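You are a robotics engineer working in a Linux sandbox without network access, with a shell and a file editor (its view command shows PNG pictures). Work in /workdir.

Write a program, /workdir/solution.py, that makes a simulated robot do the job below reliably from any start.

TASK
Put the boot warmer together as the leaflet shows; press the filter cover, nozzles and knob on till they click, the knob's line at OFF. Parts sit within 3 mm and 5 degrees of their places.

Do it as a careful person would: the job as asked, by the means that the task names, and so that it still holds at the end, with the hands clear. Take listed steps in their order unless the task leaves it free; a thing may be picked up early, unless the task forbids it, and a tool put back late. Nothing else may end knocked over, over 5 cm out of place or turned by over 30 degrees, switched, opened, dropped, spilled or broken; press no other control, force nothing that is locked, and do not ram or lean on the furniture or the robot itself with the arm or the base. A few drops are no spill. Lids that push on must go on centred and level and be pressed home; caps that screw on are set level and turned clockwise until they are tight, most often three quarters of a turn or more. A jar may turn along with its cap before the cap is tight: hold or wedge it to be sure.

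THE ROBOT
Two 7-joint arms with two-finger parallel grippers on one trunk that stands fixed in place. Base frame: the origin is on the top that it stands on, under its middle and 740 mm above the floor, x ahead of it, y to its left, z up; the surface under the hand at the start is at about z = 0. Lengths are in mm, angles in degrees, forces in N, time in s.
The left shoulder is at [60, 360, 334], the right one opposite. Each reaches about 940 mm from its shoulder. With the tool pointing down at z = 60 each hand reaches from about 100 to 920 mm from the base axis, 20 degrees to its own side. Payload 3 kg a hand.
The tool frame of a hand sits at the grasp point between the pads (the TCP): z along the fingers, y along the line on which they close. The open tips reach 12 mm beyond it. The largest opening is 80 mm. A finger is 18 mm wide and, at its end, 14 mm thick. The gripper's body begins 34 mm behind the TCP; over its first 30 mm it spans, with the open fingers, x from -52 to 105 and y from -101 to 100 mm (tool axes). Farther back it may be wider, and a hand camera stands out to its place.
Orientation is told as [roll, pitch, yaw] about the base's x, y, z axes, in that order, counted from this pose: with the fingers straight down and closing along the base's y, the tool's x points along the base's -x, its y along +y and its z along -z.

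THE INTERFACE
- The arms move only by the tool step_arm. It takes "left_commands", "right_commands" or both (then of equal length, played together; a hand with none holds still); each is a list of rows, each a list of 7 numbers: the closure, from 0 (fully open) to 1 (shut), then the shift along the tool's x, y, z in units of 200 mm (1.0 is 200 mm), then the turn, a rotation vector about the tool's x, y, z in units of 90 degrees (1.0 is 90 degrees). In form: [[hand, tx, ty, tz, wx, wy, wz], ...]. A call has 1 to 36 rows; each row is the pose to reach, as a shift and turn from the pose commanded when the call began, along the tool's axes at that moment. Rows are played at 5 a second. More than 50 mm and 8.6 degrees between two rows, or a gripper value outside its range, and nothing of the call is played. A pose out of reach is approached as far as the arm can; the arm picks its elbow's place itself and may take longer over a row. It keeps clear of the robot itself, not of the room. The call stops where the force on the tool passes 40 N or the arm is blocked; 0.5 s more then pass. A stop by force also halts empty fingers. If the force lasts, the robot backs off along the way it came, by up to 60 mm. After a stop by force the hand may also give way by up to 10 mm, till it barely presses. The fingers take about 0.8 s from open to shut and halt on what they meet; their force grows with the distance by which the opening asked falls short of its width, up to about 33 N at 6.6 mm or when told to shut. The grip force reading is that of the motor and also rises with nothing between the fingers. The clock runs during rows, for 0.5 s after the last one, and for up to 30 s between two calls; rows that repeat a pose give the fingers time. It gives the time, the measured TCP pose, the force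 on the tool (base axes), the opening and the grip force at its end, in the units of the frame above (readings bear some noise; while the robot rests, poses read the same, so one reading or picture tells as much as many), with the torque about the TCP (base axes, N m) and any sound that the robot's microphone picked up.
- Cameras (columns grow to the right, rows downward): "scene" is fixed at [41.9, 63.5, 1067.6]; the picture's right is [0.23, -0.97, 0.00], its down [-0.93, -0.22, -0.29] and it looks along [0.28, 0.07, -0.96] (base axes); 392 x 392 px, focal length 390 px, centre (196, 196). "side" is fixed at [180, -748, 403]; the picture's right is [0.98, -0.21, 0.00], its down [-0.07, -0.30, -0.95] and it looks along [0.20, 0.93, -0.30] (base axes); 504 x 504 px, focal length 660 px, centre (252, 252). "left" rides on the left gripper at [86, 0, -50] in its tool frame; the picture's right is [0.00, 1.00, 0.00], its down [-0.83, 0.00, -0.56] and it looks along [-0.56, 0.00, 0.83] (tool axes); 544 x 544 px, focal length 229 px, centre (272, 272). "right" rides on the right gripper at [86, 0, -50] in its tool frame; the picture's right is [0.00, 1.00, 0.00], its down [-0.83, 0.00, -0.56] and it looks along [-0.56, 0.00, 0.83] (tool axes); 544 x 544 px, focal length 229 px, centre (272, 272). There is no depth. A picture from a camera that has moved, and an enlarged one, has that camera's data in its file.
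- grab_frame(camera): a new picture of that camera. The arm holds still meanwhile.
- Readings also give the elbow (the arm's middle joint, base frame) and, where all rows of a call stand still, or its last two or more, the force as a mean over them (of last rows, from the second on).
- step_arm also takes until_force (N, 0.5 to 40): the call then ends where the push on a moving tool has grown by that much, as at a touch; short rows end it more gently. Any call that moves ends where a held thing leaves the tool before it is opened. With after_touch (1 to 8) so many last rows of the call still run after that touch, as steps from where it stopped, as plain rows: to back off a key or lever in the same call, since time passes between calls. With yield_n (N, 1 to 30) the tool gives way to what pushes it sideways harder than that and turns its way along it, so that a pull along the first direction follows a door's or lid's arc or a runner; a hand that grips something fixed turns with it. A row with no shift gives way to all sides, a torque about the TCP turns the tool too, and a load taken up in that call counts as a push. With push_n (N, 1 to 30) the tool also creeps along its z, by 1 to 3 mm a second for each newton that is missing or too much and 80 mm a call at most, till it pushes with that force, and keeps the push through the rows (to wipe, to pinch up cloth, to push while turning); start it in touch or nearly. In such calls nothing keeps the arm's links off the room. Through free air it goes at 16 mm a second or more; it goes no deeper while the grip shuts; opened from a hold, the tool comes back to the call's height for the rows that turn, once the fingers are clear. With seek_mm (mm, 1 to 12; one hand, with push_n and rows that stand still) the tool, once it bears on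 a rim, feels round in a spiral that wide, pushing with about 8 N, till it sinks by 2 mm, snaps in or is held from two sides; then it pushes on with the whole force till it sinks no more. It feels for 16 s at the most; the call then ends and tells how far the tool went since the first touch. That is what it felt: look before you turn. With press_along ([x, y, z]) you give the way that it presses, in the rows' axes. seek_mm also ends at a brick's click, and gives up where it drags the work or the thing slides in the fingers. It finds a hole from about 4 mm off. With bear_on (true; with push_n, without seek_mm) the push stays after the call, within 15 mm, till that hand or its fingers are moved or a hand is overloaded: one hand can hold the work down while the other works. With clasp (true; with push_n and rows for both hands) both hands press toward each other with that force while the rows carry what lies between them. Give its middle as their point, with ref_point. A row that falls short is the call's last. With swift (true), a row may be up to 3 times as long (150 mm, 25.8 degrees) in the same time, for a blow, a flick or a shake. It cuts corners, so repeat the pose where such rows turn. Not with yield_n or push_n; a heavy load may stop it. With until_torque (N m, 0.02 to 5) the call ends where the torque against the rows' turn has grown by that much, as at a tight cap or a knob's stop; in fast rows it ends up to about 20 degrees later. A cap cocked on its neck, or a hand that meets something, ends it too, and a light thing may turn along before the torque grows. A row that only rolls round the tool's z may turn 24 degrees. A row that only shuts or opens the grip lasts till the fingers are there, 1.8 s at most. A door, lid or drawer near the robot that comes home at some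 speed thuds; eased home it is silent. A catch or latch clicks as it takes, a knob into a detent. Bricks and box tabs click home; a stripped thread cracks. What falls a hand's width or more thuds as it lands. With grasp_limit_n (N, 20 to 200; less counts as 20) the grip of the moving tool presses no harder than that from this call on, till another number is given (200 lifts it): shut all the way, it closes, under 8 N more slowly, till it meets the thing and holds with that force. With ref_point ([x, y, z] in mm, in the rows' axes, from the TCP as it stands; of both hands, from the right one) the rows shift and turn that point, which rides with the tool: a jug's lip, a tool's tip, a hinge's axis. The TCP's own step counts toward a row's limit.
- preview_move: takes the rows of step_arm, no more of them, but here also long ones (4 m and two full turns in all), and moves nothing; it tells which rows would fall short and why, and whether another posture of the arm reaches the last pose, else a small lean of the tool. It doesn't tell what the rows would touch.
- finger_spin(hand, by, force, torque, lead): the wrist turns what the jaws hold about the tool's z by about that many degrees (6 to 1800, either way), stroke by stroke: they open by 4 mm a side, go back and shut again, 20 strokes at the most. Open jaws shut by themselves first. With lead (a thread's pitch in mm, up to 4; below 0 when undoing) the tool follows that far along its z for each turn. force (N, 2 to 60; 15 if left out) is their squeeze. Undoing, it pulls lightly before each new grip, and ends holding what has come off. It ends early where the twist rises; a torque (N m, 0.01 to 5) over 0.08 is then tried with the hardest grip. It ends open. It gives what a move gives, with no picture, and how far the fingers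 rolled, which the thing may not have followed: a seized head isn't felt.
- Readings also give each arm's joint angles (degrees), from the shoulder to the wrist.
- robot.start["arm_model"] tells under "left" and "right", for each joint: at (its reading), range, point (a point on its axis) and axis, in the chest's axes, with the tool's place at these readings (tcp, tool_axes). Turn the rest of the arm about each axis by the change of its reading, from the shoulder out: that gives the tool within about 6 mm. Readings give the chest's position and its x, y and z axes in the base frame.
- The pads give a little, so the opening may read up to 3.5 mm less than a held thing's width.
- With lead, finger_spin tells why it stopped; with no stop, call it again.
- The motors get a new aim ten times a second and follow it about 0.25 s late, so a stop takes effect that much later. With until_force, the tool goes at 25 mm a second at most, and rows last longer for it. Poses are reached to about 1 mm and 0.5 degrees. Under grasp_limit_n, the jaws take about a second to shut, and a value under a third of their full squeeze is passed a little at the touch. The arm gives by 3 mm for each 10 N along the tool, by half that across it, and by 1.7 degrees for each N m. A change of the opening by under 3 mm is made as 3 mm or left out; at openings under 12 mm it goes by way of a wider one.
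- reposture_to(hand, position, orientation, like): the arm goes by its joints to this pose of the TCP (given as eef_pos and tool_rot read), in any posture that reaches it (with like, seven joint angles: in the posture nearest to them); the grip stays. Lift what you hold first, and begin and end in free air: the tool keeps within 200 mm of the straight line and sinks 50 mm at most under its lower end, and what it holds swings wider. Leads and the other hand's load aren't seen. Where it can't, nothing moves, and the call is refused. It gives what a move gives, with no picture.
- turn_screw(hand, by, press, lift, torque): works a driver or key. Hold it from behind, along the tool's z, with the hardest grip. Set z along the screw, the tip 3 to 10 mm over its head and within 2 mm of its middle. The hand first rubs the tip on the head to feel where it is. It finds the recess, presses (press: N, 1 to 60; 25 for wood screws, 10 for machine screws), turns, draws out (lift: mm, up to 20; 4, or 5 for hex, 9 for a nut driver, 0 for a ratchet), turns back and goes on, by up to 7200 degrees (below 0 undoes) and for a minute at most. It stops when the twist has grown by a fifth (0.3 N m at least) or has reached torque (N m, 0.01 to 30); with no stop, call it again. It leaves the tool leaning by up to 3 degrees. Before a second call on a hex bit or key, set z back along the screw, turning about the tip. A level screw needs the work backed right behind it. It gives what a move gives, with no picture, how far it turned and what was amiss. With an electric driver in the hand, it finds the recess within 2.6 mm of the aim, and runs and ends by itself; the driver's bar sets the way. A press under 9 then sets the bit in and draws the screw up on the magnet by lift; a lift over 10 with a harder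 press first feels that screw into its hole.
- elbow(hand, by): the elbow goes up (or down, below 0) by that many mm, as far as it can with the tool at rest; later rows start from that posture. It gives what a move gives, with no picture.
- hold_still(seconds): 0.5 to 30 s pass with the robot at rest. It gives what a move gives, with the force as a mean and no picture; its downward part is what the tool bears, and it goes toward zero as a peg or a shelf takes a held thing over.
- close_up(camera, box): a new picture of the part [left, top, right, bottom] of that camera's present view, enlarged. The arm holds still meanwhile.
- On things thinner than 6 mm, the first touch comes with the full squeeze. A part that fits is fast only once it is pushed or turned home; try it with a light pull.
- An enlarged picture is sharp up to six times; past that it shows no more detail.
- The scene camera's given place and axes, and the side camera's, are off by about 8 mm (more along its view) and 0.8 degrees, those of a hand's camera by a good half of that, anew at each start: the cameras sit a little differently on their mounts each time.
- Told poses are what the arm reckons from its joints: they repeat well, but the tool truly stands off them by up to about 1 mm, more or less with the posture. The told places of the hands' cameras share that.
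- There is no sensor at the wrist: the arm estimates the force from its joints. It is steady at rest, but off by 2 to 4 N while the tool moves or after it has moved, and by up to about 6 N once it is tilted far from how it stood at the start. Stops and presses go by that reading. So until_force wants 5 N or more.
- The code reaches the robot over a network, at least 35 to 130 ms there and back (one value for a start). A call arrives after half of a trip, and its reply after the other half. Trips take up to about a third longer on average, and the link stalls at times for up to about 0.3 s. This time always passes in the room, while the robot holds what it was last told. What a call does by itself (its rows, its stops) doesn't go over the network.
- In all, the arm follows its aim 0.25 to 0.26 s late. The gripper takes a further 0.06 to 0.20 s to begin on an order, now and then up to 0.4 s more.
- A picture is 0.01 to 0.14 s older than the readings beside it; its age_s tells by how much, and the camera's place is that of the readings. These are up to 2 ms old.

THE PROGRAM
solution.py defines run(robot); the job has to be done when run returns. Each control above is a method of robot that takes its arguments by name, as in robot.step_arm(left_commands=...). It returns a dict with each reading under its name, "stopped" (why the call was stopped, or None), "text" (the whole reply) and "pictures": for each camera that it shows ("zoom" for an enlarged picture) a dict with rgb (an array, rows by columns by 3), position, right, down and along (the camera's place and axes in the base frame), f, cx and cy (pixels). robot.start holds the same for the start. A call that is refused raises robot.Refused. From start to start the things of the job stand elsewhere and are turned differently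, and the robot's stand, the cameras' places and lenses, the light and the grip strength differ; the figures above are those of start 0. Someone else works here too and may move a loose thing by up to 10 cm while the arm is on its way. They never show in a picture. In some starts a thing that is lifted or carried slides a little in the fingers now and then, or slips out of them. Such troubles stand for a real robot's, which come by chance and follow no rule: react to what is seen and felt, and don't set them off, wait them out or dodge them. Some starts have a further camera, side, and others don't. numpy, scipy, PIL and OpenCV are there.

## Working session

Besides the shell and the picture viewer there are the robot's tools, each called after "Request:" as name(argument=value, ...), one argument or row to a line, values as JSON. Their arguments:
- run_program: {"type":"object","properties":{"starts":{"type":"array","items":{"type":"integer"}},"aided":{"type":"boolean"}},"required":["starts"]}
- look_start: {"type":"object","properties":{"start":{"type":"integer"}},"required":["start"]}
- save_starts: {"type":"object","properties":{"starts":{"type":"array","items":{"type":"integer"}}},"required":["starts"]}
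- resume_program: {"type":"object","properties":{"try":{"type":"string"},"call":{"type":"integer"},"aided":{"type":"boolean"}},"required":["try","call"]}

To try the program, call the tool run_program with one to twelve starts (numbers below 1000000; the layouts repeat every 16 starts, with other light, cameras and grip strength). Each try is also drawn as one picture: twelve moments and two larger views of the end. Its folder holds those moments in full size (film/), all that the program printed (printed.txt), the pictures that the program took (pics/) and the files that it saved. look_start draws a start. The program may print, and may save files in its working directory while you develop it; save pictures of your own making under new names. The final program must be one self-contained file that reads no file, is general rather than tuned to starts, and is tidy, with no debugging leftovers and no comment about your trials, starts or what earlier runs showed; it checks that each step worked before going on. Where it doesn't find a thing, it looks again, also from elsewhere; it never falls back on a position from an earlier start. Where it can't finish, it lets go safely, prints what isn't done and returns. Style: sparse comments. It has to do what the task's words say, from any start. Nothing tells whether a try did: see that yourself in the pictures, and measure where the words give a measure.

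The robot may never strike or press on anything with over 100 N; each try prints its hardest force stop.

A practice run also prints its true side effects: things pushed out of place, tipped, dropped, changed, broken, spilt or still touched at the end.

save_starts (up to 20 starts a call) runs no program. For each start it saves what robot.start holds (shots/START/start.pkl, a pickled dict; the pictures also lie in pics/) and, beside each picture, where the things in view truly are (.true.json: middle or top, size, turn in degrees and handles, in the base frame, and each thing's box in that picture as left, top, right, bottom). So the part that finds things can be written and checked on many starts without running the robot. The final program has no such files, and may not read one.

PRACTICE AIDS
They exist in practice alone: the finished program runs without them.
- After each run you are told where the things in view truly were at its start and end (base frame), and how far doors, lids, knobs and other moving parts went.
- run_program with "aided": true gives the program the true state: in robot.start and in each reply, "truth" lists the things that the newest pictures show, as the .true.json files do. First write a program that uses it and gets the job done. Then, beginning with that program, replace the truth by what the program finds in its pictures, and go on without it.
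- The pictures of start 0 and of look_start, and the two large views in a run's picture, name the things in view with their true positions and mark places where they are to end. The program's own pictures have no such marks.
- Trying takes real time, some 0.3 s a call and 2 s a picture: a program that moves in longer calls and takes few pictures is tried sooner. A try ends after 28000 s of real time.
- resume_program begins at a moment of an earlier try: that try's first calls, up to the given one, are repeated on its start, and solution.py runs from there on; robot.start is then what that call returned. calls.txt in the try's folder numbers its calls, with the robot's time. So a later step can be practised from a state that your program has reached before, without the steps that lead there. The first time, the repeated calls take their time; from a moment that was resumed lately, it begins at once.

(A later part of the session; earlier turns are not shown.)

```bash
cd /workdir; ls; cat src/a_geometry.py src/b_arm.py
```

```text
cal0.pkl
dev.py
dump.py
fitdim.py
lib0.py
mont.py
pics
rect.py
runs
shots
solution.py
src
start0
t_col.py
t_overlay.py
t_plan.py
tile.py
truth.py
"""Assembles the boot warmer in the leaflet's order, with both arms and their hand cameras."""
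import itertools

import cv2
import numpy as np
from scipy.ndimage import gaussian_filter1d, map_coordinates
from scipy.optimize import least_squares
from scipy.sparse.csgraph import dijkstra
from scipy.spatial.transform import Rotation

X, Y, Z = np.eye(3)
TOOL_DOWN = np.diag([-1.0, 1.0, -1.0])
HANDS = ("left", "right")


# ---------------------------------------------------------------- geometry

def unit(v):
    v = np.asarray(v, float)
    return v / np.maximum(np.linalg.norm(v, axis=-1, keepdims=True), 1e-9)


def turn(axis, degrees):
    return Rotation.from_rotvec(np.multiply.outer(degrees, axis), degrees=True).as_matrix()


def pose(p=(0, 0, 0), R=np.eye(3)):
    T = np.eye(4)
    T[:3, :3], T[:3, 3] = R, p
    return T


def shifted(T, by):
    T = T.copy()
    T[..., :3, 3] += by
    return T


def place(T, points):
    return np.asarray(points, float) @ np.swapaxes(T[..., :3, :3], -1, -2) + T[..., None, :3, 3]


def gap_between(A, B):
    angle = Rotation.from_matrix(A[:3, :3].T @ B[:3, :3]).magnitude()
    return np.linalg.norm(A[:3, 3] - B[:3, 3]), np.degrees(angle)


def ring(r, z, n=36):
    a = np.arange(n) * 2 * np.pi / n
    return np.stack([r * np.cos(a), r * np.sin(a), np.full(n, float(z))], 1)


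def corners(low, high):
    return np.array(list(itertools.product(*zip(low, high))), float)


def skin(low, high, spacing):
    """Points over the surface of a box."""
    axes = [np.linspace(a, b, max(2, int(np.ceil((b - a) / spacing)) + 1)) for a, b in zip(low, high)]
    grid = np.stack(np.meshgrid(*axes), -1).reshape(-1, 3)
    return grid[((grid == low) | (grid == high)).any(1)]


class Solid:
    """A box, or a cylinder along its own z."""

    def __init__(self, low, high, round_=False, T=np.eye(4)):
        self.low, self.high, self.round = np.array(low, float), np.array(high, float), round_
        self.T, self.half = T, (self.high - self.low) / 2
        self.R = T[:3, :3]
        self.centre = T[:3, 3] + self.R @ (self.low + self.half)
        self.reach = np.linalg.norm(self.half)

    def at(self, T):
        return Solid(self.low, self.high, self.round, T @ self.T)

    def distance(self, points):
        p = (points - self.centre) @ self.R
        if self.round:
            d = np.stack([np.hypot(p[..., 0], p[..., 1]) - self.half[0], abs(p[..., 2]) - self.half[2]], -1)
        else:
            d = abs(p) - self.half
        return np.linalg.norm(np.maximum(d, 0), axis=-1) + np.minimum(d.max(-1), 0)

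    def hides(self, eye, points, grow=0.0):
        """Whether the solid lies between the eye and each point."""
        o, d = (eye - self.centre) @ self.R, (points - eye) @ self.R
        d = np.where(abs(d) < 1e-9, 1e-9, d)
        half = self.half + grow
        t = np.stack([(-half - o) / d, (half - o) / d])
        enter, leave = t.min(0).max(-1), t.max(0).min(-1)
        if self.round:
            a, b = d[..., 0] ** 2 + d[..., 1] ** 2, d[..., :2] @ o[:2]
            root = np.sqrt(np.maximum(b * b - a * (o[:2] @ o[:2] - half[0] ** 2), 0))
            enter, leave = np.maximum(enter, (-b - root) / a), np.minimum(leave, (-b + root) / a)
        return (enter < leave) & (enter < 1) & (leave > 0)


def cylinder(r, z0, z1, x=0.0, y=0.0):
    return Solid((x - r, y - r, z0), (x + r, y + r, z1), True)


# ---------------------------------------------------------------- the arms' shape and kinematics

PALM = [Solid((-23, -101, -62), (23, 101, -33)), Solid((-32, -104, -104), (32, 104, -62)),
        Solid((-53, -24, -82), (-25, 24, -41)), Solid((72, -15, -83), (110, 15, -46)),
        Solid((30, -7, -110), (80, 7, -68)), Solid((-45, -100, -158), (45, 90, -104))]
PALM_POINTS = np.vstack([skin(s.low, s.high, 14 if s.high[2] > -50 else 22) for s in PALM])


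def fingers(gap):
    sections = [(-6, 12, 0, 14, 9), (-16, -6, 6, 20, 10), (-34, -16, 11, 26, 11)]
    return [Solid((-w, min(s * (gap / 2 + a), s * (gap / 2 + b)), z0), (w, max(s * (gap / 2 + a), s * (gap / 2 + b)), z1))
            for z0, z1, a, b, w in sections for s in (-1, 1)]


def finger_points(gap):
    return np.vstack([skin(s.low, s.high, 9.5) for s in fingers(gap)])


class Chain:
    """Kinematics of one arm, for whole batches of postures, and spheres that cover its links."""

    def __init__(self, model, chest):
        self.rest = np.array(model["at"], float)
        self.low, self.high = np.array(model["range"], float).T
        self.points = place(chest, model["point"])
        self.axes = unit(np.array(model["axis"]) @ chest[:3, :3].T)
        tool = Rotation.from_matrix(np.array(model["tool_axes"]).T).as_matrix()
        self.tool = chest @ pose(model["tcp"], tool)
        self.shoulder = self.points[0]
        cross = np.cross(np.eye(3), self.axes[:, None])
        self.skew, self.skew2 = cross, cross @ cross
        self.cover_links()

    def cover_links(self):
        shoulder, upper, elbow, wrist, flange = self.points[[0, 2, 3, 4, 6]]
        a2, a4, a6 = self.axes[[1, 3, 5]]
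        up = unit(upper - shoulder)
        fore = self.axes[4] * np.sign(self.axes[4] @ (wrist - elbow))
        down = self.tool[:3, 2]
        neck = flange - down * ((flange - wrist) @ down)
        rods = [(0, shoulder - 200 * Z, shoulder, 60, 5), (1, shoulder - 72 * a2, shoulder + 72 * a2, 60, 4),
                (1, shoulder - 70 * Z - 35 * a2, shoulder - 70 * Z - 35 * a2, 62, 1),
                (2, shoulder + 70 * up + 35 * a2, shoulder + 260 * up, 62, 5),
                (3, elbow - 55 * a4, elbow + 55 * a4, 60, 3), (3, upper - 50 * up, elbow, 58, 3),
                (4, elbow, wrist - 300 * fore, 60, 3), (5, wrist - 280 * fore, wrist - 215 * fore, 60, 3),
                (5, wrist - 170 * fore + 55 * a6, wrist - 50 * fore + 85 * a6, 40, 5),
                (5, wrist + 5 * a6, wrist + 82 * a6, 52, 3), (6, wrist, neck, 54, 3),
                (6, neck - 35 * down, neck + 62 * down, 50, 4)]
        self.link = np.concatenate([[rod[0]] * rod[4] for rod in rods])
        self.balls = np.vstack([np.linspace(a, b, n) for _, a, b, _, n in rods])
        self.radii = np.concatenate([[float(rod[3])] * rod[4] for rod in rods])
        hand = [(0, y, z, 40) for y in (-72, -25, 25, 72) for z in (-68, -122)]
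        hand += [(91, 0, -64, 26), (55, 0, -85, 20), (-38, 0, -62, 30), (0, -42, -10, 28), (0, 42, -10, 28)]
        hand = np.array(hand, float)
        self.link = np.concatenate([self.link, [7] * len(hand)])
        self.balls = np.vstack([self.balls, place(self.tool, hand[:, :3])])
        self.radii = np.concatenate([self.radii, hand[:, 3]])

    def motions(self, q):
        """How each link has moved from rest: [..., 8, 4, 4]."""
        angle = np.radians(q - self.rest)[..., None, None]
        R = np.eye(3) + np.sin(angle) * self.skew + (1 - np.cos(angle)) * self.skew2
        step = np.zeros(R.shape[:-2] + (4, 4))
        step[..., :3, :3], step[..., 3, 3] = R, 1
        step[..., :3, 3] = self.points - (R @ self.points[..., None])[..., 0]
        out = [np.broadcast_to(np.eye(4), step.shape[:-3] + (4, 4))]
        for j in range(7):
            out.append(out[-1] @ step[..., j, :, :])
        return np.stack(out, -3)

    def forward(self, q):
        return self.motions(q)[..., 7, :, :] @ self.tool

    def spheres(self, q):
        M = self.motions(q)[..., self.link, :, :]
        return (M[..., :3, :3] @ self.balls[..., None])[..., 0] + M[..., :3, 3]

    def solve(self, T, q, rounds=40, margin=3.0):
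        """Moves the postures q [n, 7] by the least that brings the tool to T; also tells which arrived."""
        q, T = np.array(q, float), np.broadcast_to(T, (len(q), 4, 4))
        arrived, busy = np.zeros(len(q), bool), np.arange(len(q))
        for _ in range(rounds):
            M = self.motions(q[busy])
            now = M[:, 7] @ self.tool
            spin = Rotation.from_matrix(T[busy, :3, :3] @ now[:, :3, :3].transpose(0, 2, 1)).as_rotvec()
            error = np.hstack([(T[busy, :3, 3] - now[:, :3, 3]) / 300, spin])
            done = np.linalg.norm(error, axis=1) < 1e-3
            arrived[busy[done]] = True
            busy, M, now, error = busy[~done], M[~done, :7], now[~done], error[~done]
            if not len(busy):
                break
            axes = (M[..., :3, :3] @ self.axes[..., None])[..., 0]
            points = (M[..., :3, :3] @ self.points[..., None])[..., 0] + M[..., :3, 3]
            Jt = np.concatenate([np.cross(axes, now[:, None, :3, 3] - points) / 300, axes], -1)
            stuck = (q[busy] <= self.low + margin) | (q[busy] >= self.high - margin)
            Jt = Jt * np.where(stuck, 0.3, 1.0)[..., None]
            step = Jt @ np.linalg.solve(Jt.transpose(0, 2, 1) @ Jt + 2e-3 * np.eye(6), error[..., None])
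            step = np.degrees(step[..., 0]) * np.where(stuck, 0.3, 1.0)
            step /= np.maximum(abs(step).max(1, keepdims=True) / 25, 1)
            q[busy] = np.clip(q[busy] + step, self.low + margin, self.high - margin)
        return q, arrived
```

```bash
cd /workdir; cat src/c_things.py src/d_plan.py
```

```text
# ---------------------------------------------------------------- the things on the table

class Kind:
    """The shape of a sort of thing. Its frame has the origin under its middle and z up, as it is fitted."""

    def __init__(self, name, colour, pieces, solids, grips=(), spins=1):
        self.name, self.colour, self.pieces, self.solids = name, colour, pieces, solids
        self.grips = grips      # heights at which the pads may take it
        self.spins = spins      # how many turns about z fit its place equally well
        points = np.vstack(pieces)
        self.size = points.max(0) - points.min(0)
        self.height = self.size[2]
        self.middle = (points.max(0) + points.min(0)) / 2
        self.round = solids[0].round
        self.shell = np.vstack([np.vstack([ring(s.half[0], z, 10) for z in np.linspace(0, self.height, 3 + int(self.height / 20))])
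                                if s.round else skin(s.low, s.high, 20) for s in solids[:1]])

    def resting(self, R):
        """The pose in which it lies on z = 0 over the origin, turned by R."""
        points = np.vstack(self.pieces) @ R.T
        middle = R @ self.middle
        return pose((-middle[0], -middle[1], -points[:, 2].min()), R)


def turned(name, colour, *profiles, **more):
    pieces = [np.vstack([ring(r, z, 48) for r, z in profile]) for profile in profiles]
    points = np.vstack(pieces)
    return Kind(name, colour, pieces, [cylinder(points[:, 0].max(), 0, points[:, 2].max())], **more)


def tube(name, colour, h):
    return turned(name, colour, [(14.5, 0), (16, 1.5), (16, h - 1.5), (14.5, h)], grips=(h - 19, h / 2), spins=24)


FILTER = turned("air filter", "blue", [(22.5, 0), (22.5, 24)], grips=(23, 13), spins=24)
COVER = turned("filter cover", "white", [(29.5, 0), (29.5, 28)], grips=(18, 14), spins=24)
KNOB = turned("timer knob", "red", [(15, 0), (15, 18.5), (13.5, 20)], grips=(14, 10))
NOZZLE = turned("nozzle", "teal", [(20, 0), (20, 14)],
                [(20, 14), (22, 17), (22, 28), (17.5, 38), (15, 40), (0.5, 42)], grips=(22.5,), spins=24)
LONG_TUBE, SHORT_TUBE = tube("long tube", "black", 160), tube("short tube", "white", 100)
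CARTRIDGE = Kind("charcoal cartridge", "orange", [corners((-20, -9, 0), (20, 9, 42))],
                 [Solid((-20, -9, 0), (20, 9, 42))], grips=(32, 21), spins=2)
TUBES = (LONG_TUBE, SHORT_TUBE)
KIT = {FILTER: 1, COVER: 1, CARTRIDGE: 2, KNOB: 1, LONG_TUBE: 2, SHORT_TUBE: 2, NOZZLE: 4}

DECK = 60.0
SOCKETS = [(x, 42.0) for x in (-135.0, -45.0, 45.0, 135.0)]
SLOTS = [(-72.0, -40.0), (72.0, -40.0)]
WELL, SHAFT = (0.0, -40.0), (132.0, -40.0)
BASE = Kind("warmer base", "slate",
            [np.vstack([ring(5, z, 16) + (x, y, 0) for x in (-160, 160) for y in (-75, 75) for z in (3, 57)])],
            [Solid((-165, -80, 0), (165, 80, DECK)), cylinder(26, DECK, 76, *WELL), cylinder(3, DECK, 74, *SHAFT)]
            + [cylinder(21, DECK, 86, *xy) for xy in SOCKETS]
            + [Solid((x - 24.5, y - 13.5, DECK), (x + 24.5, y + 13.5, 78)) for x, y in SLOTS])
BOARD = Kind("peg board", "brown", [corners((-62.5, -62.5, 0), (62.5, 62.5, 16))],
             [Solid((-62.5, -62.5, 0), (62.5, 62.5, 16))]
             + [cylinder(12, 16, 36, x, y) for x in (-35, 35) for y in (-35, 35)])
LEAN = pose(R=turn(X, -28))
LEAFLET = Kind("leaflet", "white", [place(LEAN, corners((-210, 0, 0), (210, 1, 300)))],
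               [Solid((-210, 0, 0), (210, 60, 300), T=LEAN)])
RED_GEAR = turned("small gear", "crimson", [(16, 0), (16, 10), (6, 20)])
YELLOW_GEAR = turned("large gear", "yellow", [(24, 0), (24, 10)], [(7, 10), (7, 46)])

TABLE = Solid((-400, -1500, -100), (1200, 1500, 0))
FIXTURES = [TABLE, Solid((735, -1500, 0), (900, 1500, 1500)), cylinder(46, 0, 105),
            Solid((-100, -30, 90), (62, 30, 135)), Solid((-250, -25, 135), (22, 25, 1100))]


class Thing:
    def __init__(self, kind, T):
        self.kind, self.T, self.fitted = kind, T, False

    @property
    def solids(self):
        return [s.at(self.T) for s in self.kind.solids]

    @property
    def middle(self):
        return place(self.T, self.kind.middle)[0]

    @property
    def upright(self):
        return self.T[2, 2] > 0.9


class Step:
    """One part of the leaflet: where it goes on the base, and how far it slides to get there."""

    def __init__(self, kind, xy, z, depth, clicks=False):
        self.kind, self.seat, self.depth, self.clicks = kind, pose((*xy, z)), depth, clicks
        self.part = None


def leaflet_steps():
    tubes = [LONG_TUBE, LONG_TUBE, SHORT_TUBE, SHORT_TUBE]
    return ([Step(FILTER, WELL, DECK, 16), Step(COVER, WELL, DECK, 24, True)]
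            + [Step(CARTRIDGE, xy, DECK, 18) for xy in SLOTS] + [Step(KNOB, SHAFT, DECK, 14, True)]
            + [Step(kind, xy, DECK, 26) for kind, xy in zip(tubes, SOCKETS)]
            + [Step(NOZZLE, xy, DECK + kind.height - 14, 14, True) for kind, xy in zip(tubes[::-1], SOCKETS[::-1])])


# ---------------------------------------------------------------- planning

FAR = 60.0
PLAY = 14.0         # the jaws open this much wider than the part
STAND_OFF = 65.0    # the hand looks from this far before it goes for a part
LIFT = 40.0
HOVER = 24.0        # a part is looked at this far above the rim that takes it


def room(points, solids, radii=0.0):
    """The least distance from each set of points [n, m, 3] to the solids."""
    centre = points.mean(1)
    spread = (np.linalg.norm(points - centre[:, None], axis=2) + radii).max(1)
    least = np.full(len(points), FAR)
    for solid in solids:
        near = solid.distance(centre) < spread + FAR
        if near.any():
            least[near] = np.minimum(least[near], (solid.distance(points[near]) - radii).min(1))
    return least


def sphere_gaps(a, ra, b, rb):
    square = (a * a).sum(-1)[..., None] + (b * b).sum(-1)[..., None, :] - 2 * a @ np.swapaxes(b, -1, -2)
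    return np.sqrt(np.maximum(square, 0)) - np.asarray(ra)[..., None] - rb


def hand_room(T, gap, solids):
    """Spare distance around the hand at the poses T."""
    return np.minimum(room(place(T, PALM_POINTS), solids) - 6, room(place(T, finger_points(gap)), solids) - 1.5)


class Grasp:
    """The tool's pose in the frame of a part: spun round its axis, then tilted about the closing line."""

    def __init__(self, kind, height, spin, tilt):
        R = turn(Z, spin) @ TOOL_DOWN @ turn(Y, tilt)
        self.T = pose(height * Z - 3 * R[:, 2], R)
        self.height, self.spin, self.tilt = height, spin, tilt
        self.width = kind.size[0] if kind.round else abs(R[:, 1]) @ kind.size
        self.gap = min(self.width + PLAY, 79.0)


class Option:
    """A way for one hand to be at a part: its posture there and the one from which it comes."""

    def __init__(self, hand, grasp, q, q_near, cost):
        self.hand, self.grasp, self.q, self.q_near, self.cost = hand, grasp, q, q_near, cost


class Planner:
    def __init__(self, start):
        chest = pose(start["chest position"], np.array(start["chest axes"]).T)
        self.chains = {h: Chain(start["arm_model"][h], chest) for h in HANDS}
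        self.q = {h: np.array(start[h + "_joint angles"], float) for h in HANDS}
        self.parked = {h: self.park_posture(h) for h in HANDS}
        self.things = []
        self.random = np.random.default_rng(0)
        self.fixtures = list(FIXTURES)
        for chain in self.chains.values():
            x, y = chain.shoulder[:2]
            self.fixtures += [cylinder(74, 0, 85, x, y), cylinder(64, 85, 140, x, y),
                              Solid((x - 155, y - 96, 0), (x + 5, y + 96, 95))]

    def park_posture(self, hand):
        chain = self.chains[hand]
        outward = np.sign(chain.shoulder[1] * chain.axes[0, 2])
        return np.array([75 * outward, -25, 0, 125, 0, 80, -45.0])

    def obstacles(self, without=()):
        return self.fixtures + [s for t in self.things if t not in without for s in t.solids]

    def arm_room(self, hand, q, solids, other_q, load=None):
        """Spare distance of the links from the room, from the other arm and from each other."""
        chain, other = self.chains[hand], self.chains[other_hand(hand)]
        balls, radii, link = chain.spheres(q), chain.radii, chain.link
        moving = (link >= 1) & (link < 7)
        spare = room(balls[:, moving], solids, radii[moving]) - 6
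        others = other.spheres(other_q)
        spare = np.minimum(spare, sphere_gaps(balls, radii, others, other.radii).min((1, 2)) - 12)
        for outer, inner in (((link >= 5) & (radii < 60), link <= 2), (link == 7, (link <= 5) & (radii > 39) & (radii != 52))):
            gaps = sphere_gaps(balls[:, outer], radii[outer], balls[:, inner], radii[inner])
            spare = np.minimum(spare, gaps.min((1, 2)) - 4)
        if load is not None:
            points = place(chain.forward(q), load)
            own = sphere_gaps(points, 0.0, balls[:, link <= 5], radii[link <= 5]).min((1, 2))
            theirs = sphere_gaps(points, 0.0, others, other.radii).min((1, 2))
            spare = np.minimum.reduce([spare, own, theirs, room(points, solids)])
        return spare

    def postures(self, hand, T, count=6):
        """Several postures for each pose in T: [n, count, 7], and which of them reach it."""
        chain = self.chains[hand]
        T = np.repeat(T, count, 0)
        wrist = T[:, :3, 3] - 207 * T[:, :3, 2] - chain.shoulder
        sign = np.sign(chain.axes[0, 2])
        spread = self.random.uniform(-1, 1, (len(T), 7)) * (70, 40, 15, 35, 100, 50, 0)
        spread[::count] = 0
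        spread[:, 2] -= spread[:, 0]
        q = spread + (0, 10, 0, 125, 0, 60, -45)
        q[:, 0] += sign * np.degrees(np.arctan2(wrist[:, 1], wrist[:, 0]))
        local = np.einsum("nij,ni->nj", chain.forward(q)[:, :3, :3], T[:, :3, 0])
        q[:, 6] += sign * np.degrees(np.arctan2(local[:, 1], local[:, 0]))
        q, arrived = chain.solve(T, np.clip(q, chain.low + 8, chain.high - 8))
        return q.reshape(-1, count, 7), arrived.reshape(-1, count)

    def strain(self, hand, q):
        """How awkward the postures are, and how far from the present one."""
        chain = self.chains[hand]
        edge = np.minimum(q - chain.low, chain.high - q)
        return ((np.maximum(16 - edge, 0) ** 2).sum(-1) / 50 + np.maximum(45 - q[..., 3], 0) / 5
                + (abs(q[..., 2]) + abs(q[..., 4])) / 70 + abs(q - self.q[hand]).max(-1) / 150)

    def reach(self, hand, T, count=8, gap=80.0, spare=10.0):
        """The easiest clear posture for any of the poses T, the earlier ones preferred, or None."""
        T, solids = np.reshape(T, (-1, 4, 4)), self.obstacles()
        T = T[hand_room(T, gap, solids) > spare]
        if not len(T):
            return None
        q, ok = self.postures(hand, T, count)
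        cost, q = (self.strain(hand, q) + np.arange(len(T))[:, None])[ok], q[ok]
        if not len(q):
            return None
        clear = self.arm_room(hand, q, solids, self.parked[other_hand(hand)]) > spare
        return q[clear][cost[clear].argmin()] if clear.any() else None

    def options(self, hand, kind, T_part, grasps, solids, rise=None):
        """The best way to be at the part with each grasp. It comes from rise above, or else along the fingers."""
        chain, gap = self.chains[hand], grasps[0].gap
        T = T_part @ np.array([g.T for g in grasps])
        lean = np.degrees(np.arccos(np.clip(-T[:, 2, 2], -1, 1)))
        back = -STAND_OFF * T[:, :3, 2] if rise is None else np.tile(rise * Z, (len(T), 1))
        ways = [back, np.tile(LIFT * Z, (len(T), 1))]
        keep = np.flatnonzero((lean < (92 if kind in TUBES else 62)) & (abs(T[:, 2, 1]) < 0.2))
        spare = np.full(len(T), FAR)
        for way, part in [(back, 0)] + list(itertools.product(ways, (0.35, 0.7, 1))):
            if len(keep):
                near = [s for s in solids if s is not TABLE or part > 0]
                spare[keep] = np.minimum(spare[keep], hand_room(shifted(T[keep], part * way[keep]), gap, near))
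                keep = keep[(spare[keep] > 0) & (hand_room(T[keep], gap, [TABLE]) > 0)]
        if not len(keep):
            return []
        q, ok = self.postures(hand, T[keep])
        index, q = np.repeat(keep, q.shape[1])[ok.ravel()], q[ok]
        if not len(q):
            return []
        other_q = self.parked[other_hand(hand)]
        links, cost, ends = self.arm_room(hand, q, solids, other_q), self.strain(hand, q), []
        for way in ways:
            end, ok = chain.solve(shifted(T[index], way[index]), q, 12)
            ok &= abs(end - q).max(1) < 0.35 * np.linalg.norm(way[0]) + 6
            links = np.minimum(links, np.where(ok, self.arm_room(hand, end, solids, other_q), -1))
            cost = np.maximum(cost, self.strain(hand, end))
            ends.append(end)
        cost += np.maximum(20 - links, 0) / 5 + np.maximum(16 - spare[index], 0) / 3 + (lean[index] / 25) ** 1.5
        cost += 20 * abs(T[index, 2, 1])
        best = {}
        for i in np.argsort(-cost):
            if links[i] > 0:
                best[index[i]] = Option(hand, grasps[index[i]], q[i], ends[0][i], cost[i])
        return list(best.values())

    def transfer(self, part, goal, rise, spins, hands=HANDS, without=(), shun=()):
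        """The cheapest pair of options that take the part from where it is to the goal, or None."""
        kind, solids = part.kind, self.obstacles((part, *without))
        best, lowest = None, np.inf
        families = [(height, tilt, offset) for height in kind.grips for tilt in range(-165, 181, 15)
                    for offset in ((0,) if kind.round else (0, 90))]

        def handicap(family):
            height, tilt, offset = family
            return abs(tilt) / 15 + 3 * (tilt < -15) + 2 * (height != kind.grips[0]) + offset / 30

        for family in sorted(families, key=handicap):
            if handicap(family) >= lowest:
                break
            height, tilt, offset = family
            grasps = [Grasp(kind, height, spin, tilt) for spin in range(offset, 360, 15 if kind.round else 180)]
            if room(place(grasps[0].T[None], PALM_POINTS), kind.solids)[0] < 4:
                continue
            for hand in hands:
                picks = [o for o in self.options(hand, kind, part.T, grasps, solids)
                         if not any(hand == h and max(gap_between(T, part.T @ o.grasp.T)) < 20 for h, T in shun)]
                for pick, put in itertools.product(picks, self.options(hand, kind, goal, grasps, solids, rise) if picks else ()):
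                    cost = handicap(family) + pick.cost + put.cost + abs(pick.q - put.q).max() / 120
                    if cost < lowest and (put.grasp.spin - pick.grasp.spin) % (360 / spins) == 0:
                        best, lowest = (pick, put), cost
        return best and (*best, lowest)

    def clearance(self, hand, q, gap, solids, load):
        spare = self.arm_room(hand, q, solids, self.q[other_hand(hand)], load)
        return np.minimum(spare, hand_room(self.chains[hand].forward(q), gap, solids))

    def route(self, hand, goal, gap, held=None, load=None):
        """Postures that lead the arm to the goal along straight, clear lines of its joints, or None."""
        chain, solids = self.chains[hand], self.obstacles((held,))
        start = self.q[hand]
        ends = self.clearance(hand, np.array([start, goal]), gap, solids, load)

        def passable(a, b):
            path = chain.spheres(np.linspace(a, b, 5))
            q = np.linspace(a, b, 3 + int(np.linalg.norm(np.diff(path, axis=0), axis=2).sum(0).max() / 14))
            tips = chain.forward(np.vstack([start, goal, q]))[:, :3, 3]
            away = np.linalg.norm(tips[2:, None] - tips[:2], axis=2)
            need = np.minimum(16, (np.minimum(ends, 16) - 1.5 + 0.1 * np.maximum(away - 25, 0)).min(1))
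            return (self.clearance(hand, q, gap, solids, load) >= need).all()

        if passable(start, goal):
            return [goal]
        nodes = np.array([start, goal])
        verdicts = {(0, 1): False}
        for scatter in (0, 1, 2, 2):
            rises = np.repeat([[30.0, 70, 120, 190, 280]], 5, 0).ravel()
            seeds = start + np.repeat([0, 0.25, 0.5, 0.75, 1], 5)[:, None] * (goal - start)
            seeds += scatter * self.random.normal(0, 10, seeds.shape)
            moves = rises[:, None] * Z + scatter * self.random.normal(0, 35, (len(seeds), 3))
            more = chain.solve(shifted(chain.forward(seeds), moves), np.clip(seeds, chain.low + 6, chain.high - 6), 20, 6)[0]
            nodes = np.vstack([nodes, more[self.clearance(hand, more, gap, solids, load) > min(16, ends.min() + 4)]])
            tips = chain.forward(nodes)[:, :3, 3]
            length = (20 + abs(nodes[:, None] - nodes).max(2) + np.linalg.norm(tips[:, None] - tips, axis=2) / 8
                      + (tips[:, None, 2] + tips[:, 2]) / 30)
            for _ in range(120):
                for (i, j), good in verdicts.items():
                    if not good:
                        length[i, j] = length[j, i] = np.inf
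                total, before = dijkstra(length, indices=1, return_predecessors=True)
                if np.isinf(total[0]):
                    break
                path = [0]
                while path[-1] != 1:
                    path.append(before[path[-1]])
                for edge in zip(path, path[1:]):
                    if edge not in verdicts:
                        verdicts[edge] = passable(*nodes[list(edge)])
                    if not verdicts[edge]:
                        break
                else:
                    return list(nodes[path[1:]])
        return None


def other_hand(hand):
    return HANDS[hand == "left"]
```

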